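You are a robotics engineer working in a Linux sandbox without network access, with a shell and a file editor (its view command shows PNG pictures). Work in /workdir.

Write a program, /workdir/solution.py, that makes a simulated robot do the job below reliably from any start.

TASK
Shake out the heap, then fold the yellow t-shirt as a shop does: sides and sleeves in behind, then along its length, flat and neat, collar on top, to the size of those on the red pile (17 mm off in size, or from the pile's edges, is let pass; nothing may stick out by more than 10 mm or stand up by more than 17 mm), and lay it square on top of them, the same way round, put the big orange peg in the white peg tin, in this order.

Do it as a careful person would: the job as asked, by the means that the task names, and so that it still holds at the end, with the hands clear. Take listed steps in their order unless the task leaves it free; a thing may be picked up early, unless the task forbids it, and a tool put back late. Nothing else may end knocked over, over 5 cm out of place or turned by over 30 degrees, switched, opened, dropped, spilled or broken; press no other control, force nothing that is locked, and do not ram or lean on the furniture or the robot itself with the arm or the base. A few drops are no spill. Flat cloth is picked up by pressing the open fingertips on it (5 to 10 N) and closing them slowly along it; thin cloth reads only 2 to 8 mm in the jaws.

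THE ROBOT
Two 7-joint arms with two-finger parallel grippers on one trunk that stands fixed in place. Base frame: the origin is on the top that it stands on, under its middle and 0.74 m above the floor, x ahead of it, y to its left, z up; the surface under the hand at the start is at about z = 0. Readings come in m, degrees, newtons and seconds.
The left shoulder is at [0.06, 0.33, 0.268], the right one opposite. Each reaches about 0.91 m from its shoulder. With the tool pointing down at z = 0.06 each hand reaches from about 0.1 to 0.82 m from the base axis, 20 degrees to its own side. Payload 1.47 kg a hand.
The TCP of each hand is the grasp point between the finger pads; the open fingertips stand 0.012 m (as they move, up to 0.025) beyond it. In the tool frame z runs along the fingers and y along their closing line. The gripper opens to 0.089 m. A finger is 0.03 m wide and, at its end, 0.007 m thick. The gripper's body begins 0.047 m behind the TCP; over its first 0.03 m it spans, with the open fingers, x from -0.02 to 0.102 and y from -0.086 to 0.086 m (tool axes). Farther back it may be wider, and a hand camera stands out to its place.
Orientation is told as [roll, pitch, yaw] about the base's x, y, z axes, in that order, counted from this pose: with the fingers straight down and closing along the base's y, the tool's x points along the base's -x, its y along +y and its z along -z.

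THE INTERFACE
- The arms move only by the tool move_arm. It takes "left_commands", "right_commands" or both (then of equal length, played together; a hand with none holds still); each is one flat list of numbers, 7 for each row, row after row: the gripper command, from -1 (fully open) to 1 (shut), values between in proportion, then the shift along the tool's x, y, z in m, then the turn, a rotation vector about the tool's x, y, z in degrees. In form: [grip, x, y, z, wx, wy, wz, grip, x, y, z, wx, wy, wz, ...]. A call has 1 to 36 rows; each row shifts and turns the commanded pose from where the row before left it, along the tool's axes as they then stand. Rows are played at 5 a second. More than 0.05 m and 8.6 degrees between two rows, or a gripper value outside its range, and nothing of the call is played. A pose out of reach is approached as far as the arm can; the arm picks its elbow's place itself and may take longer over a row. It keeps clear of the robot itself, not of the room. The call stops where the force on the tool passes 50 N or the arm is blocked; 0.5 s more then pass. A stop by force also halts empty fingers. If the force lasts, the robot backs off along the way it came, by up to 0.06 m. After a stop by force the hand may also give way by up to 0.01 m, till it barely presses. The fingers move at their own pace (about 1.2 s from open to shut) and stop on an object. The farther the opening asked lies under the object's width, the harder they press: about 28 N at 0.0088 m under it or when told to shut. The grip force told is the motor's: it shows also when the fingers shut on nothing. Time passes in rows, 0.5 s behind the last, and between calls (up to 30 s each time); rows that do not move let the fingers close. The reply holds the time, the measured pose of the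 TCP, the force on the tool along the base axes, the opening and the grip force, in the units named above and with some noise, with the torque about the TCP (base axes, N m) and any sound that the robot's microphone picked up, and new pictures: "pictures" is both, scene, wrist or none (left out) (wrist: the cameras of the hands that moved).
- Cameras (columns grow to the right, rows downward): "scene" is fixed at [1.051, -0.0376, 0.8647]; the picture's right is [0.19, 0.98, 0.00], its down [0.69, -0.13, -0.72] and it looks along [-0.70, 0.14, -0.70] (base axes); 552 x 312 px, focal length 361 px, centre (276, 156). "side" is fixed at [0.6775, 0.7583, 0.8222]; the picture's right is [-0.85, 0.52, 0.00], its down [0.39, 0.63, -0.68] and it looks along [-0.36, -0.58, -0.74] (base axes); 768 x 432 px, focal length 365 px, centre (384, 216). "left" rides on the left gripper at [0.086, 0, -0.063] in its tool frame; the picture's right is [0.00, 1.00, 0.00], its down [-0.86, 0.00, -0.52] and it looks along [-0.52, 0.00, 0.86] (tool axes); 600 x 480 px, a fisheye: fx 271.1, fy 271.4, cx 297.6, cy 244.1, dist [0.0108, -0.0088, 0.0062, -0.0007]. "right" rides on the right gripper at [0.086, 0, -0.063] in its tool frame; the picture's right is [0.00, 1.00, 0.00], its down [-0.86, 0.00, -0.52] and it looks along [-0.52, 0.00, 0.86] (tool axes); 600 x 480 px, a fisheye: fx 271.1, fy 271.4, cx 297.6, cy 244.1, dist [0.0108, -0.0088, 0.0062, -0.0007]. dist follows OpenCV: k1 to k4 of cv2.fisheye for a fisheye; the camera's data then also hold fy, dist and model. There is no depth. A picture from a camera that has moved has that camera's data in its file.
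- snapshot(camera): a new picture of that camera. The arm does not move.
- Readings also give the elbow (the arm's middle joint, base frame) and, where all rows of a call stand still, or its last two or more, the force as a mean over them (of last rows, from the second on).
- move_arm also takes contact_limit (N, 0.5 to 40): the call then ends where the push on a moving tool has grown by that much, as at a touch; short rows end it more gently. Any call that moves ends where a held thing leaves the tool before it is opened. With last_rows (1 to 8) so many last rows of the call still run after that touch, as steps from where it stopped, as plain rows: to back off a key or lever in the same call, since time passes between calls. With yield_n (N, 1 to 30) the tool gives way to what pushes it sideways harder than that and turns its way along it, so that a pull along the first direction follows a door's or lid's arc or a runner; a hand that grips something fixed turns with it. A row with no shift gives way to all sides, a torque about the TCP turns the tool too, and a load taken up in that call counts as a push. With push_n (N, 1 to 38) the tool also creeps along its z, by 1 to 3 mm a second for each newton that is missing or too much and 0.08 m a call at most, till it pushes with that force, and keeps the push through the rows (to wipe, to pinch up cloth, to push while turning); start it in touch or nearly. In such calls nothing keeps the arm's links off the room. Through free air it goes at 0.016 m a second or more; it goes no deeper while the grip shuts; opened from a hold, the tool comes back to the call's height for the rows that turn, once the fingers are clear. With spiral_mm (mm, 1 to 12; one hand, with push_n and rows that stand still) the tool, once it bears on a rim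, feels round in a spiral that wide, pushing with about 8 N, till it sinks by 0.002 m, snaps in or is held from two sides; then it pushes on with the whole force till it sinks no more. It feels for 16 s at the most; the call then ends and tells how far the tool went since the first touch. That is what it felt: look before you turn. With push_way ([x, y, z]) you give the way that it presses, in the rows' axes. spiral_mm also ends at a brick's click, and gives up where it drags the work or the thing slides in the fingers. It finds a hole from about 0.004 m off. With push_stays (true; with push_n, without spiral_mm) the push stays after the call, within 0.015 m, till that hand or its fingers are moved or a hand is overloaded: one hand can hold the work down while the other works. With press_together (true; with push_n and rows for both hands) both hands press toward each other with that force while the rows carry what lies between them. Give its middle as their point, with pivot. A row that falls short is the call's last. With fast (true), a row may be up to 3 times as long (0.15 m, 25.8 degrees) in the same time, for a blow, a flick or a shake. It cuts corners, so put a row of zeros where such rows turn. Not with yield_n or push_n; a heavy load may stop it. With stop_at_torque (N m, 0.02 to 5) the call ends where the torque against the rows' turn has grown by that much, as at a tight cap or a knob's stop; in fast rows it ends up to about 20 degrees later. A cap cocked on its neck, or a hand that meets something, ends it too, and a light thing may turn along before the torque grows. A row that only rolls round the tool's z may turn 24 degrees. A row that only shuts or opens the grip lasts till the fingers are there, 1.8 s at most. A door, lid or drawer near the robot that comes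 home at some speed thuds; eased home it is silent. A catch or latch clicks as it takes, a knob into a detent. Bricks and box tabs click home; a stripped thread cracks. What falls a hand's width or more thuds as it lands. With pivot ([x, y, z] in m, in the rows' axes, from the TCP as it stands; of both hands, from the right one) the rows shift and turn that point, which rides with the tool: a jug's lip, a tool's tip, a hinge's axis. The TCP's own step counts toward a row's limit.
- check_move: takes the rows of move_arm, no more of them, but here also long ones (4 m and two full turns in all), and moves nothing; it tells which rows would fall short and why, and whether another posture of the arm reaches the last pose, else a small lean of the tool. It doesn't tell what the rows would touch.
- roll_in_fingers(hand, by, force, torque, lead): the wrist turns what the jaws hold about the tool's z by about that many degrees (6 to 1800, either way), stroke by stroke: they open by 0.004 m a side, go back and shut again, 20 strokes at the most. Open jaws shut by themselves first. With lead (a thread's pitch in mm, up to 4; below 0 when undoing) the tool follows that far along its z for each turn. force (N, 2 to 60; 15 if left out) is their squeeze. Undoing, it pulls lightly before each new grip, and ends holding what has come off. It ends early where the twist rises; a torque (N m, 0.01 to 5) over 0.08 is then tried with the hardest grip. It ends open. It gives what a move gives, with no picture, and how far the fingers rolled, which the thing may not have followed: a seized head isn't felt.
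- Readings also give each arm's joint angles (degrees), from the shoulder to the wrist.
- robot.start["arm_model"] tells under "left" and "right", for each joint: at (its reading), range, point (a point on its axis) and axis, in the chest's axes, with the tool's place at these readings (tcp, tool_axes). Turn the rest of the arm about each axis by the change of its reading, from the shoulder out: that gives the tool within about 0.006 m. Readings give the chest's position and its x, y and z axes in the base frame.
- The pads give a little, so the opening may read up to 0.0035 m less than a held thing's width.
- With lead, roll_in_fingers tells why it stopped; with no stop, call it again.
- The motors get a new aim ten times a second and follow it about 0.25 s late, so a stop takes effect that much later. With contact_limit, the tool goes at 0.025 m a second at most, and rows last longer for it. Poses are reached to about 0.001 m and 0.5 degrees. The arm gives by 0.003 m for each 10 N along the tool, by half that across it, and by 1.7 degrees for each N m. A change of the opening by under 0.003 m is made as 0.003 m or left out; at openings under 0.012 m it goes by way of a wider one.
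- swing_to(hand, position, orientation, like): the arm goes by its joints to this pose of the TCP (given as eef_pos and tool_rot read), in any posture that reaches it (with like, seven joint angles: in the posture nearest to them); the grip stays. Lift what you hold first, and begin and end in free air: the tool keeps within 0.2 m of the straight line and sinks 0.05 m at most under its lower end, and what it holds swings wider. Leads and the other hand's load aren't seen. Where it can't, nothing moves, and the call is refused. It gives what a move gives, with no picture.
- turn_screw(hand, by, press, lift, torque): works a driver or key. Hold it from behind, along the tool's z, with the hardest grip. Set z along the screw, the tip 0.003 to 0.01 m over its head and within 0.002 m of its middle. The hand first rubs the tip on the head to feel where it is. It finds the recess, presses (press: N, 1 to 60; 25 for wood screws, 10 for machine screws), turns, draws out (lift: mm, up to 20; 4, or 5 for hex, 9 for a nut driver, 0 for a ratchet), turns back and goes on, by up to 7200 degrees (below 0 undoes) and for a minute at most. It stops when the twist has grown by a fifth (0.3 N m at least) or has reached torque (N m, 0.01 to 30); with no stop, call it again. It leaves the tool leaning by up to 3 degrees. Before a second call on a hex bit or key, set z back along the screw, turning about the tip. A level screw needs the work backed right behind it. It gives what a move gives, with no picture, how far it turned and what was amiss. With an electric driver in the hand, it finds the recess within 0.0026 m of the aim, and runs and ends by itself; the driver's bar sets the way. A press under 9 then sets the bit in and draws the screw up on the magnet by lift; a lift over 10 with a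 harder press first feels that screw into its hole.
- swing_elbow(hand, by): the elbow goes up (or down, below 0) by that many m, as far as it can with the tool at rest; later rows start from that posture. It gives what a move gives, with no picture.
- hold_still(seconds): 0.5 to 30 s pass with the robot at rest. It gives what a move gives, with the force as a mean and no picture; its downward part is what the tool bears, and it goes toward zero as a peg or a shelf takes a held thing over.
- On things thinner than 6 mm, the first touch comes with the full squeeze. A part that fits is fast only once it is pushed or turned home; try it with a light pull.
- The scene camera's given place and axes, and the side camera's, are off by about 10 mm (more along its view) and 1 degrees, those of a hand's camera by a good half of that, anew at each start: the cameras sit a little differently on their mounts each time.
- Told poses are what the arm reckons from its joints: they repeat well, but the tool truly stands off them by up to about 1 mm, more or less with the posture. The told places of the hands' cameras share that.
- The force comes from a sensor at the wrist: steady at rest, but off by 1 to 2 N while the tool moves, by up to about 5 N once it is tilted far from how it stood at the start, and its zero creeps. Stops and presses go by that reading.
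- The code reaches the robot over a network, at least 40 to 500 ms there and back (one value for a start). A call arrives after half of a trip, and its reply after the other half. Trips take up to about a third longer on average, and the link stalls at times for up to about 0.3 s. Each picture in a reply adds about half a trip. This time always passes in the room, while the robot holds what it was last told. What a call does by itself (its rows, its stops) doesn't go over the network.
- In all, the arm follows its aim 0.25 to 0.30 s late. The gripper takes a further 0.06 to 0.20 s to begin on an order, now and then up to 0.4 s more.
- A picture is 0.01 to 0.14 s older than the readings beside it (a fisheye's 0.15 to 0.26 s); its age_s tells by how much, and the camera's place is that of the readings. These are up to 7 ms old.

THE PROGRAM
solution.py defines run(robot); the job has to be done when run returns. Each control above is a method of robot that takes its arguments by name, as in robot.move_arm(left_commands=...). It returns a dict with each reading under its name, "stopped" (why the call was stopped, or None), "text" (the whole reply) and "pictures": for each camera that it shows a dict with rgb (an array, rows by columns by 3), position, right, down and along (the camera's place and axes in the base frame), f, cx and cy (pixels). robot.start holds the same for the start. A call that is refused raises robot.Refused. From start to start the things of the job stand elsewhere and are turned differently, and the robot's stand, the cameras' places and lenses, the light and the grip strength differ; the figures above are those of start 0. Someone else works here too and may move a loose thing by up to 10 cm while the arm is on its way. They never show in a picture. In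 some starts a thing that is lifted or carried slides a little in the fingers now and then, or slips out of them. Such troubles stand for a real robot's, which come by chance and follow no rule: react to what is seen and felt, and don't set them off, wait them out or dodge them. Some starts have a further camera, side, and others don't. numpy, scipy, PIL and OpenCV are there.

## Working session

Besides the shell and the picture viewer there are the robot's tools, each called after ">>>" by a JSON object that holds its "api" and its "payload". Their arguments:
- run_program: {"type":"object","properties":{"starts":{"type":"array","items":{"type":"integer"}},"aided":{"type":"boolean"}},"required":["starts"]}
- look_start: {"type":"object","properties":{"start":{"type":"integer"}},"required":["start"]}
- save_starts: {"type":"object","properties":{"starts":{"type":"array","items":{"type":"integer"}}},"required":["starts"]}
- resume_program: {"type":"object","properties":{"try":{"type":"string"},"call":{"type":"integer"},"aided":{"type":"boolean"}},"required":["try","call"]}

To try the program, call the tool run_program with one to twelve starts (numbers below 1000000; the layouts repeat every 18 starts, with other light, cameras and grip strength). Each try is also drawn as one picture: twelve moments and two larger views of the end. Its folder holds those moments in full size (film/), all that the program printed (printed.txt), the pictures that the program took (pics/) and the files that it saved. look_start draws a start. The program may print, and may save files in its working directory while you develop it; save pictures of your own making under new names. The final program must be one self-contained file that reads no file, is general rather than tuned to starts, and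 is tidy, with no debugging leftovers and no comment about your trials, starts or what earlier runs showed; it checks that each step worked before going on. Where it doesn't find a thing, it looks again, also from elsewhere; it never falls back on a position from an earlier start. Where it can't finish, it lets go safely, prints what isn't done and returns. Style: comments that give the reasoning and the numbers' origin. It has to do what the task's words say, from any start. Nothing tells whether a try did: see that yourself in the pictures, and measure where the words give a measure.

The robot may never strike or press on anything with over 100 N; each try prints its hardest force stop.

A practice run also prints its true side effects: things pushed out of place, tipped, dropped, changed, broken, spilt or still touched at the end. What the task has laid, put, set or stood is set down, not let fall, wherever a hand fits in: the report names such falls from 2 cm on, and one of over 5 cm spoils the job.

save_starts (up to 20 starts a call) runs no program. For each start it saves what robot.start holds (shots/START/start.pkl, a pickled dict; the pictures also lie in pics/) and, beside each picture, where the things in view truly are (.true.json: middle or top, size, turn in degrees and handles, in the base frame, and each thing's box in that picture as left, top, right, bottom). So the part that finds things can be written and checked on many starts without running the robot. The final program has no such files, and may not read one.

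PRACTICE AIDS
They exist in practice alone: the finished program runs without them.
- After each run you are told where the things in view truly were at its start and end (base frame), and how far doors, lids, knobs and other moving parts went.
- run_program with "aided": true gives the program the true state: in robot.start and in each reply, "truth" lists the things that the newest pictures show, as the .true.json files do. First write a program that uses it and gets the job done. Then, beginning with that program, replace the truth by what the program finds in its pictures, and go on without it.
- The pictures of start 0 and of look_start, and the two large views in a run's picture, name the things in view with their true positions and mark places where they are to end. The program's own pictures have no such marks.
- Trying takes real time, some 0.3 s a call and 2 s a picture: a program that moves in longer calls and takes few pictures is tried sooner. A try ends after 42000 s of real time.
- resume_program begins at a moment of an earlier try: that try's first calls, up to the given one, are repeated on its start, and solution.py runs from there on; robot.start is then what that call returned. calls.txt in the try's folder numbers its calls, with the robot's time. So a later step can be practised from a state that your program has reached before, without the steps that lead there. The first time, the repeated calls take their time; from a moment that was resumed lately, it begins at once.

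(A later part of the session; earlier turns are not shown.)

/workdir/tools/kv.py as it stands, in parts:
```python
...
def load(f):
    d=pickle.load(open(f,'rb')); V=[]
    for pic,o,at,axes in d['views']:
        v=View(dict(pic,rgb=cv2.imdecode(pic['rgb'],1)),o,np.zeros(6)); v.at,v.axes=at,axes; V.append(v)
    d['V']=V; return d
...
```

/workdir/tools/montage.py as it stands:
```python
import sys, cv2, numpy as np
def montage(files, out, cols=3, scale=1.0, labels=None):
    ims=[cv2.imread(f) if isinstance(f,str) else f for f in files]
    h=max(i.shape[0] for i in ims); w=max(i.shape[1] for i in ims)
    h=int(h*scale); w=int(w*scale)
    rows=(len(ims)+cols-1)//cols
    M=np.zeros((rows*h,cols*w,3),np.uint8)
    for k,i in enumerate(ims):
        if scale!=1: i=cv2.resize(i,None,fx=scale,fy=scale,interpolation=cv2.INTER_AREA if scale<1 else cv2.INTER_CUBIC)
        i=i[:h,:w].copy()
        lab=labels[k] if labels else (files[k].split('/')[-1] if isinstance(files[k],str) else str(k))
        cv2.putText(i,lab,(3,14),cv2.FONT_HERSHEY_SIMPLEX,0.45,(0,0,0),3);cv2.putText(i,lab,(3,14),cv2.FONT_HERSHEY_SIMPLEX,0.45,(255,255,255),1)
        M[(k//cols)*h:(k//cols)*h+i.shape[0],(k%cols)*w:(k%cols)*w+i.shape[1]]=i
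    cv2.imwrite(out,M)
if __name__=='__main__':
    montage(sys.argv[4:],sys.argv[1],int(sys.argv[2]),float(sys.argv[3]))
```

```bash
cd /workdir && sed -n 1,420p src/p3_job.py
```

```text
# ---------------------------------------------------------------------------------------------------------
# The job.
# ---------------------------------------------------------------------------------------------------------

LEFTWARD = np.array([0.0, 1.0, 0.0])
PAIR = column(SIDES) * LEFTWARD  # from a point midway between the hands to the left one and to the right one
FOLD_LEAN = 30
END_LEAN = 15
SLEEVES = "one"
SLEEVE_DRAG = 0.10
HEM_PINCH = 0.045
COLLAR_PINCH = (0.064, 0.03)
CARRY = ("left",)
CARRY_INSIDE = 0.028
CARRY_LEAN = 0
ROUNDS = 16


class Job:
    def __init__(self, robot):
        self.arms = Arms(robot)
        self.mount = {hand: np.zeros(6) for hand in BOTH}
        self.table = None
        self.lane = 0.0  # the y of the free strip of table on which the shirt is worked
        self.roomy_side = 1
        self.last_seen = {}

    # ----- looking -----

    def look(self, move):
        """Plays a move and takes a picture with each of its hands; two still rows let the pictures catch up."""
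        pictures = move.wait(2).play(pictures="wrist", rows_a_call=30)["pictures"]
        return [View(pictures.get(hand) or self.arms.call("snapshot", camera=hand)["pictures"][hand],
                     self.arms.opening(hand), self.mount[hand]) for hand in move.hands]

    def survey(self):
        """Turns both cameras round above the table, to calibrate them and to see where things are."""
        # Yaw, lean toward the camera's side, and place of the left hand; the right one mirrors it.
        tour = ((140, 10, (0.36, 0.28, 0.275)), (90, 20, (0.36, 0.29, 0.275)), (0, 20, (0.33, 0.28, 0.275)),
                (-80, 10, (0.36, 0.28, 0.215)), (45, 15, (0.41, 0.20, 0.18)))
        views = []
        for yaw, lean, place in tour:
            places, yaws = np.array(place) * [[1, 1, 1], [1, -1, 1]], SIDES * yaw
            if not views:
                for k in (1, 0):
                    self.arms.swing(BOTH[k], places[k], yaws[k], lean * heading(yaws[k]))
            views.append(self.look(self.arms.move(*BOTH).to(places, yaws, lean * heading(yaws), OPEN)))
        self.take_stock(views)

    def take_stock(self, pairs):
        views = []
        for hand, own in zip(BOTH, zip(*pairs)):
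            self.mount[hand] = camera_mount(own, [0.38, 0.22 * SIDE[hand]])
            views += [View(view.picture, view.opening, self.mount[hand]) for view in own]
        self.table = Table(views)
        grid = Grid([0.4, 0.0], np.array([0.4, 0.9]), 0.002)
        for name, colour, z in (("shirt", yellow, 0.02), ("pile", red, PILE_TOP)):
            for outline in self.table.patches(views, grid, z, colour, 0.008, share=0.6)[:1]:
                self.last_seen[name] = outline.centre
        peg, tin = find_peg(views, grid, self.table), find_tin(views, grid, self.table)
        others = [o.points for o in self.table.patches(views, grid, 0.02, neither_shirt_nor_table, 0.002, 0.7, -0.01)]
        if peg is not None:
            self.last_seen["peg"] = peg[0]
            others.append(peg[0] + 0.02 * PAIR)
        if tin is not None:
            self.last_seen["tin"] = tin
            others.append(tin + TIN_RADIUS * PAIR)
        # The shirt needs 0.24 m to either side. Both hands reach best in the middle, so the lane keeps near it.
        taken = np.concatenate(others + [self.table.corners])
        taken = taken[(taken[:, 0] > 0.15)][:, 1]
        lanes = np.arange(-0.2, 0.2, 0.005)
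        room = np.abs(taken - lanes[:, None]).min(axis=1)
        self.lane = lanes[np.argmax(np.minimum(room, 0.245) - 0.1 * np.abs(lanes))]
        self.roomy_side = -np.sign(min(taken - self.lane, key=abs))

    def alone(self, hand):
        """A move for one hand, after the other has gone out of the way."""
        other = BOTH[hand == "left"]
        side = SIDE[other]
        aside = np.array([0.36, side * max(side * self.lane + 0.33, 0.3), 0.26])
        move = self.arms.move(other)
        if np.linalg.norm(move.tip - aside) > 0.03:
            move.to(aside, 90 * side, 0 * UP, OPEN).play()
        return self.arms.move(hand)

    def views_of(self, spot):
        """Two views from above a spot: by both hands over the lane, else one after the other by the nearer hand."""
        spot = np.array([np.clip(spot[0], 0.24, self.table.far_edge - 0.17), spot[1], 0.26])
        if abs(spot[1] - self.lane) < 0.13:
            views = self.look(self.arms.move(*BOTH).to(spot + 0.11 * PAIR, 90 * SIDES, 0 * UP, OPEN))
        else:
            hand = BOTH[int(spot[1] < self.lane)]
            outward = SIDE[hand] * LEFTWARD
            move = self.alone(hand)
            # The camera looks 31 degrees inward from the fingers, so this lean has it look nearly straight down.
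            views = (self.look(move.to(spot - 0.02 * outward, 90 * SIDE[hand], 22 * outward, OPEN))
                     + self.look(move.to(spot - 0.09 * outward + [0.03, 0, -0.04], lean=30 * outward)))
        for hand in BOTH:
            self.arms.raise_elbow(hand)
        return views

    def search(self, name, find):
        """Finds a thing where it was last seen, or else anywhere on the table, and measures it from right above.

        `find` takes the views and a map round their spot, and gives the thing's place and its measures, or None.
        """
        sweep = [np.array([x, y, 0.0]) for y in (0.5, 0.25, 0.0, -0.25, -0.5) for x in (0.3, 0.5)]
        for spot in [self.last_seen.get(name, sweep[4])] + sweep:
            for _ in range(3):
                found = find(self.views_of(spot), Grid(spot, np.array([0.36, 0.42]), 0.0015))
                if found is None:
                    break
                self.last_seen[name] = found[0]
                if np.linalg.norm(flat(found[0] - spot)) < 0.13:
                    return found[1]
                spot = found[0]
        raise Setback(f"the {name} is not in sight")

    def find_patch(self, name, colour, z):
        def find(views, grid):
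            found = self.table.patches(views, grid, z, colour, 0.008, beyond=-0.004 if colour is yellow else 0.01)
            return (found[0].centre, found[0]) if found else None
        return self.search(name, find)

    def find_shirt(self, z=0.004):
        return self.find_patch("shirt", yellow, z)

    # ----- handling -----

    def yaw_for(self, hand, place, closing, liked):
        """A yaw at which the fingers close about along `closing`, with the camera short of the table's far edge."""
        exact = wrap(azimuth(closing) + 90, 180) + np.array([-180, 0, 180])
        yaws = within_turn(hand, place, exact)
        too_far = place[0] + 0.12 * heading(yaws)[:, 0] > self.table.far_edge
        return yaws[np.argmin(np.abs(yaws - exact) + 0.1 * np.abs(yaws - liked) + 100 * too_far)]

    def take(self, move, edges, inward, liked, rows_a_call=ROWS_A_CALL, **options):
        """Pinches the edges, lifts them a little and makes sure that they came along."""
        edges, inward = np.broadcast_arrays(np.atleast_2d(edges), inward)
        yaws = [self.yaw_for(*one) for one in zip(move.hands, edges, inward, np.resize(liked, len(edges)))]
        move.pinch(edges, inward, yaws, **options).by(UP * 0.006).play(rows_a_call=rows_a_call)
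        return move.check_hold()

    def let_go(self):
        """Sets down in the lane what is held, opens and lifts the hands."""
        holding = [hand for hand in BOTH if self.arms.gap[hand] < 0.02 and self.arms.opening(hand) > 0.001]
        if holding:
            move = self.arms.move(*holding)
            if move.tip[:, 2].max() > 0.04:
                shift = flat(np.array([0.38, self.lane, 0]) - move.tip.mean(axis=0))
                move.by(shift + UP * max(0, 0.15 - move.tip[:, 2].min())).to(flat(move.tip) + UP * 0.06).play()
                move.to(flat(move.tip) + UP * 0.003).play(contact_limit=4)
        move = self.arms.move(*BOTH)
        move.to(gap=np.maximum(move.poses[0][:, 6], 0.035))
        move.to(flat(move.tip) + UP * np.maximum(move.tip[:, 2:], 0.18)).play()

    # ----- shaking out -----

    def pull_taut(self, move, x, z, most):
        """Lifts what both hands hold and parts them till it pulls; returns half of the span that just holds it."""
        half = np.linalg.norm(move.tip[0] - move.tip[1]) / 2
        middle = np.array([x, self.lane, z])
        if half < most - 0.012:
            move.to(middle + (half - 0.003) * PAIR).play()
            move.to(middle + most * PAIR, step=0.005).play(contact_limit=2)
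            # The stop comes a quarter of a second late, which is 6 mm for each hand.
            half = np.linalg.norm(move.check_hold().tip[0] - move.tip[1]) / 2 - 0.006
        move.to(middle + half * PAIR)
        return half

    def shake(self, outline, way):
        """Lifts the shirt by one corner, shakes it, and lays it across the lane with its lowest part at the left."""
        corner, inward = outline.farthest_corner(way)
        move = self.take(self.alone("left"), corner, inward, 0, rows_a_call=7, inside=0.035, above=0.15)
        start = self.lane + 0.2
        move.by([-0.03, 0, 0.24]).to([0.42, self.lane + 0.08, 0.53], 0).play(rows_a_call=5)
        for _ in range(2):
            move.by([0, -0.04, -0.07], step=0.09).wait().by([0, 0.04, 0.07], step=0.09).wait().play(fast=True)
        move.check_hold().to([0.41, start, 0.52]).wait(2).to([0.41, start - 0.03, 0.42])
        move.to([0.40, start - 0.25, 0.195]).to([0.39, start - 0.41, 0.012])
        move.release(-LEFTWARD).play(rows_a_call=8)
        self.last_seen["shirt"] = np.array([0.4, self.lane, 0])

    def lay_by_ends(self, outline, left, right):
        """Stretches the shirt between two corners and drags it onto the table, so the rest trails behind them."""
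        ends = [outline.farthest_corner(heading(angle)) for angle in (left, right)]
        move = self.take(self.arms.move(*BOTH), *map(np.array, zip(*ends)), 0, inside=0.03)
        move.by(UP * 0.03).to(flat(move.tip) + UP * 0.15, 0)
        half = self.pull_taut(move, 0.48, 0.34, 0.23)
        far = min(0.64, self.table.far_edge + 0.01)
        # The lowest edge hangs 0.31 m down. It has to land while it travels, or it rolls under.
        for x, z in ((far, 0.335), (far - 0.07, 0.28), (0.33, 0.07), (0.27, 0.025)):
            move.to(np.array([x, self.lane, z]) + half * PAIR)
        move.wait().release(PAIR).play()
        self.last_seen["shirt"] = np.array([0.4, self.lane, 0])

    def lay_by_hem(self, corners, inward):
        """Hangs the shirt by its hem, so that the collar falls open, and lays it down with the collar nearest."""
        edges = corners - 0.018 * column(SIDES) * unit(corners[0] - corners[1])
        move = self.take(self.arms.move(*BOTH), edges, inward, 90 * SIDES)
        hang = SHIRT_LENGTH - 0.02
        collar = min(0.625, self.table.far_edge - 0.012) - SHIRT_LENGTH
        half = np.linalg.norm(edges[0] - edges[1]) / 2
        move.to(np.array([0.40, self.lane, 0.19]) + half * PAIR, 90 * SIDES)
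        half = self.pull_taut(move, 0.28, hang + 0.04, HEM_WIDTH / 2 - 0.005)
        # Touching down 3 cm too near has the whole shirt dragged by that much, which draws it smooth.
        move.to(np.array([collar - 0.035, self.lane, hang + 0.04]) + half * PAIR).wait(2)
        for x, z in ((collar - 0.025, hang), (collar + hang - 0.075, 0.04)):
            move.to(np.array([x, self.lane, z]) + half * PAIR)
        move.to(np.array([collar + hang, self.lane, 0.006]) + half * PAIR, step=0.03)
        move.wait().release(heading(0)).play()
        self.last_seen["shirt"] = np.array([collar + 0.2, self.lane, 0])

    def spread(self):
        """Shakes the shirt out till it lies flat on its front, collar nearest; returns its frame and outline."""
        by_hem = shakes = 0
        lays = 2
        for _ in range(ROUNDS):
            try:
                outline = self.find_shirt()
                hem = lays and find_hem(outline)
                shirt = hem and find_flat_shirt(outline, hem)
                if shirt and by_hem:
                    return shirt, outline
                if hem and by_hem < 3:
                    by_hem += 1
                    self.lay_by_hem(*hem)
                elif lays == 0:
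                    lays = 1
                    self.lay_by_ends(outline, 75 if shakes % 2 else 105, -90)
                elif lays == 1 and np.ptp(outline.points[:, 0]) > 0.21:
                    # It lies spread between a sleeve and the hem; the other sleeve is the far corner at the left.
                    lays = 2
                    self.lay_by_ends(outline, 40, -110)
                else:
                    self.shake(outline, heading(-110 if abs(outline.centre[1] - self.lane) < 0.2 else -72))
                    by_hem, lays, shakes = 0, 0, shakes + 1
            except Setback as setback:
                print(f"Trying again, since {setback}.")
                self.let_go()
        raise Setback("the shirt would not lie flat")

    def find_flat(self):
        outline = self.find_shirt()
        hem = find_hem(outline)
        shirt = hem and find_flat_shirt(outline, hem)
        if not shirt:
            raise Setback("the shirt no longer lies flat")
        return shirt, outline

    def sleeve(self, shirt, outline, side):
        u, v = shirt.measures(outline.points)
        return outline.points[np.argmax(np.where((v > 0.09) & (v < 0.17), side * u - 0.2 * v, -1))]

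    def seam(self, shirt, outline, side, at):
        u, v = shirt.measures(outline.points)
        return shirt.place(side * np.max(side * u[np.abs(v - at) < 0.008]), at)

    def take_side(self, shirt, outline, side, at):
        """The hand of that side takes the sleeve; the other one reaches past it to the side seam."""
        edges = np.array([self.sleeve(shirt, outline, side), self.seam(shirt, outline, side, at)])[::side]
        ready = edges + UP * 0.14
        ready[int(side > 0), 1] = self.lane - side * 0.08
        return self.take(self.arms.move(*BOTH).to(ready, 0, 0 * UP), edges, -side * shirt.across, 0, thickness=0.0025)

    def free_sleeves(self, shirt, outline):
        """Drags the shirt to one side and back: the sleeve that trails rolls out from under itself."""
        for side in (int(self.roomy_side), -int(self.roomy_side)):
            outward = side * LEFTWARD
            if SLEEVES == "two":
                move = self.take_side(shirt, outline, side, 0.35)
            else:
                move = self.take(self.alone(BOTH[side < 0]), self.sleeve(shirt, outline, side), -outward, 0,
                                 thickness=0.0025)
            move.by(outward * SLEEVE_DRAG + UP * 0.004, step=0.02).release(outward).play()
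            self.last_seen["shirt"] = outline.centre + outward * SLEEVE_DRAG * 0.8
            shirt, outline = self.find_flat()
        return shirt, outline

    # ----- folding -----

    def fold_side(self, shirt, outline, side, line):
        """Folds one side and its sleeve onto the back, so that the fold's outer edge comes to lie at u = line."""
        u, v = shirt.measures(outline.points)
        move = self.take_side(shirt, outline, side, np.max(v[np.abs(side * u - 0.12) < 0.01]) - HEM_PINCH)
        # The bend takes up 8 mm more cloth than a sharp crease would.
        u, v = shirt.measures(move.tip)
        line = line - side * 0.03 * (v - 0.11)
        move.fold_over(shirt.place(2 * line + side * 0.008 - u, v) + UP * 0.012, FOLD_LEAN)
        move.release(-side * shirt.across).play()

    def fold_sides(self, shirt, outline, width):
        self.fold_side(shirt, outline, 1, width / 2)
        outline = self.find_shirt(0.006)
        u, v = shirt.measures(outline.points)
        first = np.median(u[(u > 0) & (v > 0.06) & (v < 0.2)])
        self.fold_side(shirt, outline, -1, first - width)
        outline = self.find_shirt(0.006)
        u, v = shirt.measures(outline.points)
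        body = (v > 0.06) & (v < 0.34)
        slope, middle = np.mean([np.polyfit(v[body & (side * u > 0)], u[body & (side * u > 0)], 1) for side in SIDES], axis=0)
        return Frame(shirt.place(middle, v.min()), shirt.down + slope * shirt.across), outline

    def take_shoulders(self, strip, outline):
        u, v = strip.measures(outline.points)
        across = COLLAR_PINCH[0] * SIDES
        edges = strip.place(across, np.array([np.min(v[np.abs(u - a) < 0.005]) for a in across]))
        return self.take(self.arms.move(*BOTH), edges, strip.down, 90 * SIDES, inside=COLLAR_PINCH[1], thickness=0.004)

    def fold_length(self, strip, outline, length):
        """Folds the collar end over onto the hem end, which turns the collar's face up."""
        move = self.take_shoulders(strip, outline)
        u, v = strip.measures(move.tip)
        move.fold_over(strip.place(u, 2 * length + 0.025 - v) + UP * 0.016, END_LEAN)
        move.release(strip.down, 0.035).play()
        self.last_seen["shirt"] = strip.place(0, 1.5 * length)
        return Packet(self.find_shirt(0.012), -strip.down)

    # ----- stacking -----

    def find_pile(self):
        return Packet(self.find_patch("pile", red, PILE_TOP - 0.005))

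    def stack(self, packet, pile):
        """Hangs the packet by its fold and lays it on the pile, collar first."""
        move = self.arms.move(*BOTH) if len(CARRY) == 2 else self.alone("left")
        across = -0.064 * SIDES if len(CARRY) == 2 else np.zeros(1)
        edges = packet.frame.place(across, np.full(len(across), packet.length))
        self.take(move, edges, -packet.frame.down, 90 * SIDES, inside=CARRY_INSIDE, thickness=0.008)
        u, v = packet.frame.measures(move.tip)
        hang, start = v.mean(), flat(move.tip)
        for back, z in ((0.03, 0.06), (0.13, hang - 0.02), (0.14, hang + PILE_TOP + 0.04)):
            move.to(start - packet.frame.down * back + UP * z, lean=0 * UP)
        collar = pile.frame.place(u, 0 * u + (pile.length - packet.length) / 2) + UP * PILE_TOP
        down = pile.frame.down
        move.to(collar - down * 0.025 + UP * (hang + 0.04), move.yaw + wrap(azimuth(down) - azimuth(packet.frame.down)))
        move.wait(2).play()
        move.check_hold().to(collar - down * 0.02 + UP * hang).to(collar + down * (hang - 0.07) + UP * 0.05, lean=-down * CARRY_LEAN / 2, step=0.03)
        move.to(collar + down * hang + UP * 0.014, lean=-down * CARRY_LEAN, step=0.02)
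        move.wait().release(down, 0.035).play()
        self.last_seen["shirt"] = pile.centre
        return Packet(self.find_shirt(PILE_TOP + 0.012), down)

    def double_back(self, strip, outline, pile, length):
        move = self.take_shoulders(strip, outline)
        u, v = strip.measures(move.tip)
        hang, start, upper = SHIRT_LENGTH - v.mean(), flat(move.tip), length - v.mean()
        for back, z in ((0.03, 0.06), (0.28, hang - 0.06), (0.30, hang + PILE_TOP + 0.04)):
            move.to(start + strip.down * back + UP * z, lean=0 * UP)
        down, lower = pile.frame.down, hang - upper - 0.02
        fold = pile.frame.place(-u, 0 * u + (pile.length + length) / 2) + UP * PILE_TOP
        move.to(fold - down * (lower + 0.005) + UP * (hang + 0.04), move.yaw + wrap(azimuth(-down) - azimuth(strip.down)))
        move.wait(2).play()
        move.check_hold().to(fold - down * lower + UP * hang).to(fold + down * 0.005 + UP * (upper + 0.01), step=0.03).play()
        move.to(fold - down * upper * 0.45 + UP * upper * 0.6, step=0.03).to(fold - down * (upper - 0.04) + UP * 0.05, step=0.03)
        move.to(fold - down * upper + UP * 0.016, lean=down * END_LEAN, step=0.02).release(-down, 0.035).play()
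        self.last_seen["shirt"] = pile.centre
        return Packet(self.find_shirt(PILE_TOP + 0.012), down)

    # ----- the peg -----

    def find_peg(self):
        def find(views, grid):
            peg = find_peg(views, grid, self.table)
            return peg and (peg[0], peg)
        return self.search("peg", find)

    def find_tin(self):
        def find(views, grid):
            tin = find_tin(views, grid, self.table)
            return None if tin is None else (tin, tin)
        return self.search("tin", find)

    def put_peg_away(self):
        tin = self.find_tin()
        peg, axis = self.find_peg()
        hand = BOTH[int(tin[1] < 0)]
        move = self.alone(hand)
        yaw = self.yaw_for(hand, peg, np.cross(axis, UP), 0)
        views = self.look(move.to(peg + UP * 0.11, yaw, 0 * UP, 0.045))
        peg, axis = find_peg(views, Grid(peg, 0.2, 0.001), self.table)
        move.to(peg + UP * 0.035, self.yaw_for(hand, peg, np.cross(axis, UP), yaw)).to(peg + UP * 0.003, rows=2)
        move.wait().to(gap=0.008).wait().by(UP * 0.12).play()
        views = self.look(move.to(tin + UP * 0.12))
        tin = find_tin(views, Grid(tin, 0.2, 0.001), self.table)
        move.to(tin + UP * 0.065).play()
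        move.to(tin + UP * 0.006).play(contact_limit=4)
        self.look(move.to(gap=0.028).by(UP * 0.12))


def run(robot):
    job = Job(robot)
    job.survey()
    job.put_peg_away()
```

```bash
cd /workdir && cat src/dev.py && ls exp runs | head -150 && cat exp/e014.py && cat tools/kv.py
```

```text
# ===== development only =====
import sys, os, re, time, contextlib, traceback, pickle
np.set_printoptions(precision=3, suppress=True, linewidth=220)
_m = re.search(r'start(\d+)', os.getcwd()); START = int(_m.group(1)) if _m else -1
SCENE = set()
_call = Arms.call; _N = [0]; _TRUTH = {}; _K = [0]
def call(self, control, **k):
    t = time.time(); c = self.reading.get('clock', 0); _N[0] += 1
    names = [f.name for f in traceback.extract_stack() if f.name not in ('call', 'play', 'look', '<module>', 'run', 'main', 'w')]; who = names[-2:]
    if k.get('pictures') == 'none' and set(names) & SCENE: k['pictures'] = 'both'
    L = _call(self, control, **k); R = self.reading
    print('#%d %s %s t=%.1f (+%.1f) real %.0f' % (_N[0], control[:5], '/'.join(who), R['clock'], R['clock'] - c, time.time() - t), L['stopped'] or '')
    for h in BOTH:
        if h + '_commands' in k or k.get('hand') == h:
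            p = self.pose(h); print('     ', h[0], p[:3], 'yaw %.0f lean' % p[3], p[4:6].round(), 'F', R[h + '_ft_force'], 'o', R[h + '_opening'], 'q', np.round(R[h + '_joint angles']).astype(int).tolist())
    for l in L['text'].split('\n'):
        if not re.match(r'(clock|left_|right_|chest|(left|right) joints allow)', l) and l.strip(): print('      >', l[:300])
    T = L.get('truth', []) if k.get('pictures', 'none') != 'none' else []
    if isinstance(T, dict): T = T.get('things', T)
    for t in T:
        if t['name'] == 'yellow t-shirt': print('      Y corners', t['corners'], 'own', t['own_corners'], 'neck', t['neck'], 'top', t['top_z'], 'open', t['lies_open']); break
    return L
Arms.call = call
def keep(tag, views, grid, z, outline=None):
    _K[0] += 1
    pickle.dump(dict(tag=tag, n=_N[0], z=z, views=[(dict(v.picture, rgb=cv2.imencode('.jpg', v.picture['rgb'], [1, 96])[1]), v.opening, v.at, v.axes) for v in views],
                     centre=grid.corner - grid.cell * np.array(grid.shape) / 2, outline=None if outline is None else outline.points), open('k%02d_%s.pkl' % (_K[0], tag), 'wb'))
_patches = Table.patches
def patches(self, views, grid, z, colour, *a, **k):
    r = _patches(self, views, grid, z, colour, *a, **k)
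    if len(views) <= 4:
        who = [f.name for f in traceback.extract_stack() if f.name in dir(Job) and f.name not in ('search', 'find_patch', 'find_shirt')]
        keep(who[-1] if who else 'x', views, grid, z, r[0] if r else None); print('   KEEP', _K[0], who[-1:], r and (r[0].centre[:2], round(r[0].area, 4)))
    return r
Table.patches = patches
_pk = Packet.__init__
def pk(self, *a, **k):
    _pk(self, *a, **k); print('   PACKET', self.centre[:2], 'collar az %.1f  %.3f x %.3f out %.3f' % (azimuth(-self.frame.down), self.width, self.length, self.sticks_out))
Packet.__init__ = pk
_ts = Job.take_stock
def ts(self, pairs):
    _ts(self, pairs); print('   STOCK lane %.3f xe %.3f' % (self.lane, self.table.far_edge), self.last_seen); pickle.dump((self.table.corners, self.mount, self.lane), open('stock.pkl', 'wb'))
Job.take_stock = ts
main = run
def run(robot):
    t0 = time.time()
    with open('log.txt', 'w', buffering=1) as f, contextlib.redirect_stdout(f):
        try: main(robot)
        except Exception: traceback.print_exc(file=f); print(traceback.format_exc()[-200:], file=sys.stderr)
    print('real', int(time.time() - t0), 'calls', _N[0])
exp:
dry.py
e005.py
e011.py
e013.py
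e014.py
e015.py
e016.py
reach.py

runs:
002_start1
003_start0
004_start13
004_start5
004_start7
004_start9
005_start0
005_start1
005_start13
005_start15
005_start2
005_start3
005_start4
005_start5
005_start6
005_start7
005_start8
005_start9
007_start0
008_start1
009_start0
010_start3
011_start0
011_start1
011_start18
011_start19
011_start21
011_start22
011_start26
011_start3
011_start36
011_start4
011_start40
011_start8
012_start10
012_start11
012_start12
012_start14
012_start17
012_start2
012_start5
012_start6
013_start0
013_start1
013_start14
013_start15
013_start16
013_start2
013_start3
013_start4
013_start5
013_start7
013_start8
013_start9
014_start0
014_start1
014_start14
014_start15
014_start16
014_start2
014_start3
014_start4
014_start5
014_start7
014_start8
014_start9
015_start0
015_start1
015_start10
015_start13
015_start16
015_start3
016_start17
016_start24
016_start3
016_start6
SCENE = {'fold_side', 'fold_length', 'stack', 'turn_over', 'hang_over'}
T = 0.0025
A, B, C, D, E, F, G = (T, .024, .018, 0), (T, .024, .045, 0), (T, .017, .018, 0), (T, .034, .018, 0), (0, .024, .018, 0), (T, .028, .002, 45), (0, .024, .045, 0)
V = {0: (A, E, 0, 'hem', 0, .10), 3: (A, B, 30, 'hem', 0, .08), 4: (C, D, 0, 'hem', 0, .12), 5: (F, A, 0, 'collar', 0, .10), 7: (B, C, 0, 'collar', -.05, .10),
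     15: (D, F, 15, 'collar', 0, .085), 1: (C, G, 30, 'hem', -.088, .11), 8: (F, B, 15, 'hem', -.088, .09), 9: (A, C, 15, 'hem', -.05, .10),
     2: (B, D, 15, 'hem', 0, .10), 16: (G, A, 0, 'hang', 0, 0), 14: (D, F, 0, 'hang', -.088, 0)}
a, b, FOLD_LEAN, HOW, LEAD_U, CLIMB = V[START % 18]; SIDE_PINCH = {1: a, -1: b}; LENGTH_FOLD = 'collar' if HOW == 'collar' else 'hem'; ROUNDS = 6
def say(tag, p): print('%s %.3f x %.3f out %.3f' % (tag, p.width, p.length, p.sticks_out), file=sys.stderr)
def rest(j, sh, o, pile):
    p = j.fold(sh, o, pile); say('folded', p)
    if HOW == 'hem': p = j.turn_over(p, 15); say('turned', p)
    pile, p = (j.hang_over if HOW == 'hang' else j.stack)(p); say('stacked', p); print(np.round(pile.frame.measures(p.frame.origin), 3), file=sys.stderr)
def main(robot):
    j = Job(robot); j.survey(); pile = j.find_pile()
    sh, o = j.spread(); print('FLAT', sh.origin, azimuth(sh.down)); rest(j, sh, o, pile)
"""kv.py out.png run_glob [tags] : maps of the kept views, one row per run"""
import sys,glob,pickle,re,os; sys.path.insert(0,'/workdir'); sys.path.insert(0,'/workdir/tools')
import numpy as np, cv2
from job import *
from montage import montage
np.set_printoptions(precision=3,suppress=True,linewidth=200)
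def load(f):
    d=pickle.load(open(f,'rb')); V=[]
    for pic,o,at,axes in d['views']:
        v=View(dict(pic,rgb=cv2.imdecode(pic['rgb'],1)),o,np.zeros(6)); v.at,v.axes=at,axes; V.append(v)
    d['V']=V; return d
def table(run):
    t=Table.__new__(Table); t.corners=pickle.load(open(run+'/stock.pkl','rb'))[0]; t.far_edge=np.sort(t.corners[:,0])[2]; return t
def fused(V,g,z):
    acc=0;w=0
    for v in V:
        rgb,seen=v.onto(g,z); d=np.linalg.norm(g.points(z)-v.at,axis=-1); ww=(seen*(0.2/d)**24+1e-20*0)[...,None]; acc=acc+rgb*ww; w=w+ww
    return np.ascontiguousarray((acc/np.maximum(w,1e-30)).astype(np.uint8)[...,::-1])
def draw(f,half=(0.24,0.29),cell=0.0018,edge=True,centre=None,view=None):
    d=load(f); c=d['centre'] if d['outline'] is None else (d['outline'].min(0)+d['outline'].max(0))/2
    g=Grid(c if centre is None else centre,np.array(half),cell); im=fused(d['V'] if view is None else d['V'][view:view+1],g,d['z'])
    if edge and d['outline'] is not None: cv2.polylines(im,[g.pixels(d['outline']).round().astype(np.int32)],True,(255,0,0),1)
    return im,g,d
def files(run,pat=''): return [f for f in sorted(glob.glob(run+'/k*.pkl')) if re.search(pat,os.path.basename(f))]
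def runs(b,S=None): return sorted(glob.glob(f'/workdir/runs/{b}_start*'),key=lambda r:int(r.split('start')[1])) if S is None else [f'/workdir/runs/{b}_start{s}' for s in S]
def sheet(out,R,pat,cols=None,**k):
    rows=[[(draw(f,**k)[0],r.split('start')[1]+' '+os.path.basename(f)[1:-4]) for f in files(r,pat)] for r in R]
    if cols: it=sum(rows,[])
    else:
        cols=max(map(len,rows)); z=np.zeros_like(max(rows,key=len)[0][0]); it=sum([r+[(z,'')]*(cols-len(r)) for r in rows],[])
    montage([i[0] for i in it],'/workdir/view/'+out,cols,1.0,[i[1] for i in it])
def outline_of(f,z=None):
    d=load(f); g=Grid(d['centre'],np.array([.36,.42]),.0015); z=z or d['z']
    seen=sum(v.onto(g,z)[1] for v in d['V'])>0
    m=agreement(d['V'],g,z,yellow)>.85
    idx=ndimage.distance_transform_edt(~seen,return_distances=False,return_indices=True); m=m[tuple(idx)]
    m&=g.points(0)[...,0]<table(os.path.dirname(f)).far_edge-.004
    return outlines(morph(morph(m,cv2.MORPH_CLOSE,2),cv2.MORPH_OPEN,2),g,.008)[0]
```

```bash
cd /workdir && ls tools && cat tools/mock3.py && cat tools/dry.py
```

```text
build.sh
data.py
geo.py
kv.py
layouts.py
mock.py
mock2.py
mock3.py
montage.py
stage.py
tv.py
"""kinematic mock of fold/turn/stack for an exp file"""
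import sys,io,contextlib,types; sys.path.insert(0,'/workdir/tools'); sys.path.insert(0,'/workdir')
from mock import *
Mock.hold_still=lambda s,seconds:s.out(1); Mock.swing_elbow=lambda s,hand,by:s.out(2)
for n in map(int,sys.argv[2:]):
    G_={'START':n}; exec(open('/workdir/job.py').read()+'\nimport sys\n'+open('/workdir/exp/dry.py').read().split('def attempt')[0]+open(sys.argv[1]).read(),G_); J=types.SimpleNamespace(**G_)
    T=lay(n); heap=np.array(T['yellow t-shirt']['centre']); peg=np.array(T['big orange peg']['centre']); P=T['folded red t-shirt']
    m=Mock(n); j=J.Job(m)
    for k,h in enumerate(J.BOTH): j.arms.swing(h,np.array([0.36,0.28*J.SIDES[k],0.275]),140*J.SIDES[k],10*J.heading(140*J.SIDES[k]))
    j.table=types.SimpleNamespace(far_edge=round((heap[0]+0.12-0.03)/0.05)*0.05+0.03); j.lane=np.clip(0,peg[1]+0.265,P['centre'][1]-0.36)
    J.Job.look=lambda j,m:(m.wait(2).play(),[])[1]
    def find_pile(j):
        j.views_of(np.array(P['centre'])); d=-J.heading(P['yaw']+90); return J.Packet(J.poly(J.Frame(np.array(P['centre'])-d*0.11,d),J.PACK))
    J.Job.find_pile=find_pile; pile=j.find_pile()
    sh=J.Frame([min(0.615,j.table.far_edge-0.015),j.lane,0],J.heading(180)); k=[0]
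    def find_shirt(z=0):
        k[0]+=1; c=j.last_seen.get('shirt',np.array([0.4,j.lane,0])); j.views_of(c)
        if k[0]<=2: return J.poly(sh,[J.FULL,J.STRIP][k[0]-1])
        d=sys._getframe(1).f_locals; d=d.get('down',d.get('way',pile.frame.down)); return J.poly(J.Frame(c-d*0.11,d),J.PACK)
    j.find_shirt=find_shirt; j.views_of(sh.place(0,0.2)); print('==',n,'lane %.2f'%j.lane,file=sys.stderr)
    with contextlib.redirect_stdout(io.StringIO()): J.rest(j,sh,J.poly(sh,J.FULL),pile)
    print('   clock',round(m.st['clock']),'calls',m.n,file=sys.stderr)cat: tools/dry.py: No such file or directory
```

```bash
cd /workdir && ls runs/012_start10 runs/012_start6 runs/012_start10/pics | head -80; grep -v '^      >' runs/012_start10/log.txt | tail -40 | cut -c1-220; python3 -c "
import json,glob
for s in (0,6,10):
    f=glob.glob(f'shots/{s}/pics/*side*.true.json')+glob.glob(f'shots/{s}/pics/*scene*.true.json')+glob.glob(f'shots/{s}/*scene*.true.json')
    T=json.load(open(f[0])); T=T.get('things',T) if isinstance(T,dict) else T
    print(s)
    for t in T: print('  ',{k:v for k,v in t.items() if k in ('name','centre','size','yaw','top_z')})
"
```

```text
runs/012_start10:
calls.txt
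film
film.png
k01_find_pile.pkl
k02_find_pile.pkl
k03_find_peg.pkl
k04_find_peg.pkl
log.txt
pics
printed.txt
solution.py
stock.pkl

runs/012_start10/pics:
000_left.json
000_left.png
000_right.json
000_right.png
000_scene.json
000_scene.png
000_side.json
000_side.png
004_left.json
004_left.png
004_right.json
004_right.png
005_left.json
005_left.png
005_right.json
005_right.png
007_left.json
007_left.png
007_right.json
007_right.png
008_left.json
008_left.png
008_right.json
008_right.png
010_left.json
010_left.png
010_right.json
010_right.png
013_left.json
013_left.png
014_left.json
014_left.png
045_left.json
045_left.png
047_left.json
047_left.png
057_right.json
057_right.png
058_right.json
058_right.png
060_right.json
060_right.png
061_right.json
061_right.png
062_right.json
062_right.png
065_right.json
065_right.png
068_right.json
068_right.png

runs/012_start6:
calls.txt
film
film.png
k01_find_pile.pkl
k02_find_pile.pkl
k03_find_peg.pkl
k04_find_peg.pkl
k05_find_peg.pkl
k06_find_peg.pkl
k07_find_peg.pkl
k08_find_peg.pkl
k09_find_peg.pkl
k10_find_peg.pkl
#32 move_ search/views_of t=112.8 (+1.8) real 5 
      l [0.27  0.557 0.22 ] yaw 90 lean [-0. 31.] F [-0.2, 0.0, 0.1] o 0.0889 q [41, -77, -41, 155, -69, 108, 109]
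   KEEP 2 ['find_pile'] (array([0.163, 0.647]), np.float64(0.0376))
   PACKET [0.166 0.647] collar az 0.3  0.180 x 0.221 out 0.002
#33 move_ stack/take t=117.2 (+4.4) real 8 
      l [0.329 0.199 0.19 ] yaw -49 lean [0. 7.] F [-0.5, -0.2, -0.2] o 0.0889 q [108, -67, -55, 142, -51, 98, 29]
#34 move_ stack/take t=121.4 (+4.2) real 9 
      l [0.382 0.094 0.011] yaw -90 lean [-0. -0.] F [0.1, -0.2, 0.0] o 0.0 q [132, -75, -92, 137, -81, 78, -2]
#35 move_ attempt/stack t=124.0 (+2.6) real 6 
      l [0.541 0.095 0.285] yaw -90 lean [-0. -0.] F [-0.1, -0.3, 0.2] o 0.0 q [149, -59, -75, 85, -59, 105, -28]
#36 move_ attempt/stack t=129.6 (+5.6) real 15 
      l [0.32  0.647 0.286] yaw 90 lean [ 0. -0.] F [-0.1, -0.2, 0.3] o 0.0 q [50, -63, -59, 112, -52, 105, 85]
#37 move_ attempt/stack t=134.7 (+5.1) real 12 
      l [0.058 0.646 0.13 ] yaw 90 lean [0. 0.] F [-0.1, -0.1, -0.2] o 0.0402 q [-3, -90, -64, 146, -68, 104, 56]
   PACKET [0.163 0.647] collar az 0.0  0.186 x 0.224 out 0.000
== peg
#38 move_ views_of/alone t=138.1 (+3.4) real 8 
      l [0.358 0.427 0.26 ] yaw 90 lean [ 0. -0.] F [-0.2, -0.2, 0.2] o 0.0889 q [42, -49, -42, 135, -31, 86, 104]
#39 move_ search/views_of t=139.9 (+1.8) real 6 
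      r [ 0.266 -0.256  0.26 ] yaw -90 lean [  0. -22.] F [0.2, -0.3, 0.3] o 0.0889 q [53, -42, -9, 142, -21, 95, 138]
#40 move_ search/views_of t=142.4 (+2.5) real 8 
      r [ 0.295 -0.186  0.22 ] yaw -90 lean [ -0. -30.] F [0.0, -0.2, 0.3] o 0.0889 q [54, -19, -4, 134, -20, 89, 145]
#41 move_ search/views_of t=144.3 (+1.9) real 6 
      r [ 0.24  -0.158  0.261] yaw -90 lean [  0. -22.] F [0.1, -0.1, 0.1] o 0.0889 q [58, -29, -1, 134, -12, 94, 149]
#42 move_ search/views_of t=146.1 (+1.8) real 6 
      r [ 0.27  -0.088  0.219] yaw -90 lean [ -0. -30.] F [-0.1, -0.3, 0.3] o 0.0889 q [58, -6, 3, 122, -14, 91, 153]
   KEEP 3 ['find_peg'] (array([ 0.155, -0.18 ]), np.float64(0.0009))
#43 move_ attempt/put_peg_away t=149.8 (+3.7) real 12 
      r [ 0.159 -0.18   0.11 ] yaw -0 lean [ 0. -0.] F [0.3, 0.1, 0.1] o 0.0452 q [71, -66, -16, 177, -16, 70, 70]
   KEEP 4 ['find_peg'] (array([ 0.156, -0.18 ]), np.float64(0.0009))
#44 move_ attempt/put_peg_away t=154.6 (+4.8) real 14 
      r [ 0.155 -0.179  0.123] yaw -0 lean [ 0. -1.] F [0.1, -0.1, -0.5] o 0.0156 q [108, -86, -45, 171, -45, 93, 102]
#45 move_ attempt/put_peg_away t=156.6 (+2.0) real 11 
      r [ 0.267 -0.276  0.12 ] yaw -0 lean [ 0. -0.] F [-0.1, -0.1, 0.1] o 0.0156 q [84, -97, -56, 164, -59, 105, 71]
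#46 move_ attempt/put_peg_away t=158.0 (+1.4) real 6 
      r [ 0.293 -0.256  0.064] yaw 0 lean [ 0. -0.] F [0.3, -0.1, 0.0] o 0.0156 q [88, -94, -72, 164, -74, 99, 73]
#47 move_ attempt/put_peg_away t=159.4 (+1.4) real 5 stopped in row 1 (right hand): the force on the tool changed by as much as was asked; the commanded pose now lies on the row's line, as far along as the tool got
      r [ 0.293 -0.257  0.061] yaw -0 lean [ 0. -0.] F [-0.9, -0.1, 1.5] o 0.0156 q [87, -93, -73, 164, -75, 98, 72]
#48 move_ attempt/put_peg_away t=161.8 (+2.4) real 10 
      r [ 0.293 -0.257  0.181] yaw 0 lean [ 0. -0.] F [0.0, 0.0, -0.1] o 0.0277 q [96, -88, -49, 152, -52, 106, 74]
0
   {'name': 'yellow t-shirt', 'centre': [0.572, 0.541, 0.032], 'top_z': 0.111}
   {'name': 'big orange peg', 'centre': [0.241, -0.28, 0.008], 'size': [0.068, 0.018, 0.016], 'yaw': 5.0}
   {'name': 'white peg tin', 'size': [0.058, 0.058], 'yaw': 172.0}
   {'name': 'folded red t-shirt', 'centre': [0.24, 0.526, 0.031], 'size': [0.189, 0.229, 0.021], 'yaw': -110.0}
   {'name': 'folded red t-shirt', 'centre': [0.236, 0.533, 0.01], 'size': [0.189, 0.229, 0.021], 'yaw': -112.0}
   {'name': 'teal swim shorts', 'centre': [0.545, -0.371, 0.031], 'top_z': 0.106}
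   {'name': 'white peg tin', 'centre': [0.376, -0.403, 0.03], 'size': [0.09, 0.09, 0.06], 'yaw': -98.0}
6
   {'name': 'yellow t-shirt', 'centre': [0.579, 0.568, 0.032], 'top_z': 0.111}
   {'name': 'big orange peg', 'centre': [0.312, -0.164, 0.008], 'size': [0.068, 0.018, 0.016], 'yaw': -1.0}
   {'name': 'white peg tin', 'size': [0.058, 0.058], 'yaw': 177.0}
   {'name': 'white peg tin', 'centre': [0.39, -0.268, 0.03], 'size': [0.09, 0.09, 0.06], 'yaw': -93.0}
   {'name': 'teal swim shorts', 'centre': [0.595, -0.271, 0.031], 'top_z': 0.106}
10
   {'name': 'yellow t-shirt', 'centre': [0.442, 0.661, 0.032], 'top_z': 0.111}
   {'name': 'big orange peg', 'centre': [0.155, -0.18, 0.008], 'size': [0.068, 0.018, 0.016], 'yaw': -3.0}
   {'name': 'white peg tin', 'size': [0.058, 0.058], 'yaw': 161.0}
   {'name': 'folded red t-shirt', 'centre': [0.167, 0.646, 0.031], 'size': [0.189, 0.229, 0.021], 'yaw': -90.0}
   {'name': 'folded red t-shirt', 'centre': [0.161, 0.651, 0.01], 'size': [0.189, 0.229, 0.021], 'yaw': -92.0}
   {'name': 'teal swim shorts', 'centre': [0.445, -0.27, 0.031], 'top_z': 0.106}
   {'name': 'white peg tin', 'centre': [0.266, -0.276, 0.03], 'size': [0.09, 0.09, 0.06], 'yaw': -109.0}
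   {'name': 'orange hand towel', 'centre': [0.69, 0.253, 0.573], 'top_z': 0.721}
```

```bash
cd /workdir && python3 - <<'E'
import sys; sys.path.insert(0,'tools')
import cv2,glob
from montage import montage
fs=sorted(glob.glob('runs/012_start10/pics/0[56]*_right.png'))+sorted(glob.glob('runs/012_start6/pics/*_right.png'))[-5:]
montage([cv2.imread(f) for f in fs],'view/a.png',4,0.7,[f[5:] for f in fs])
E
```

```text
(no output)
```

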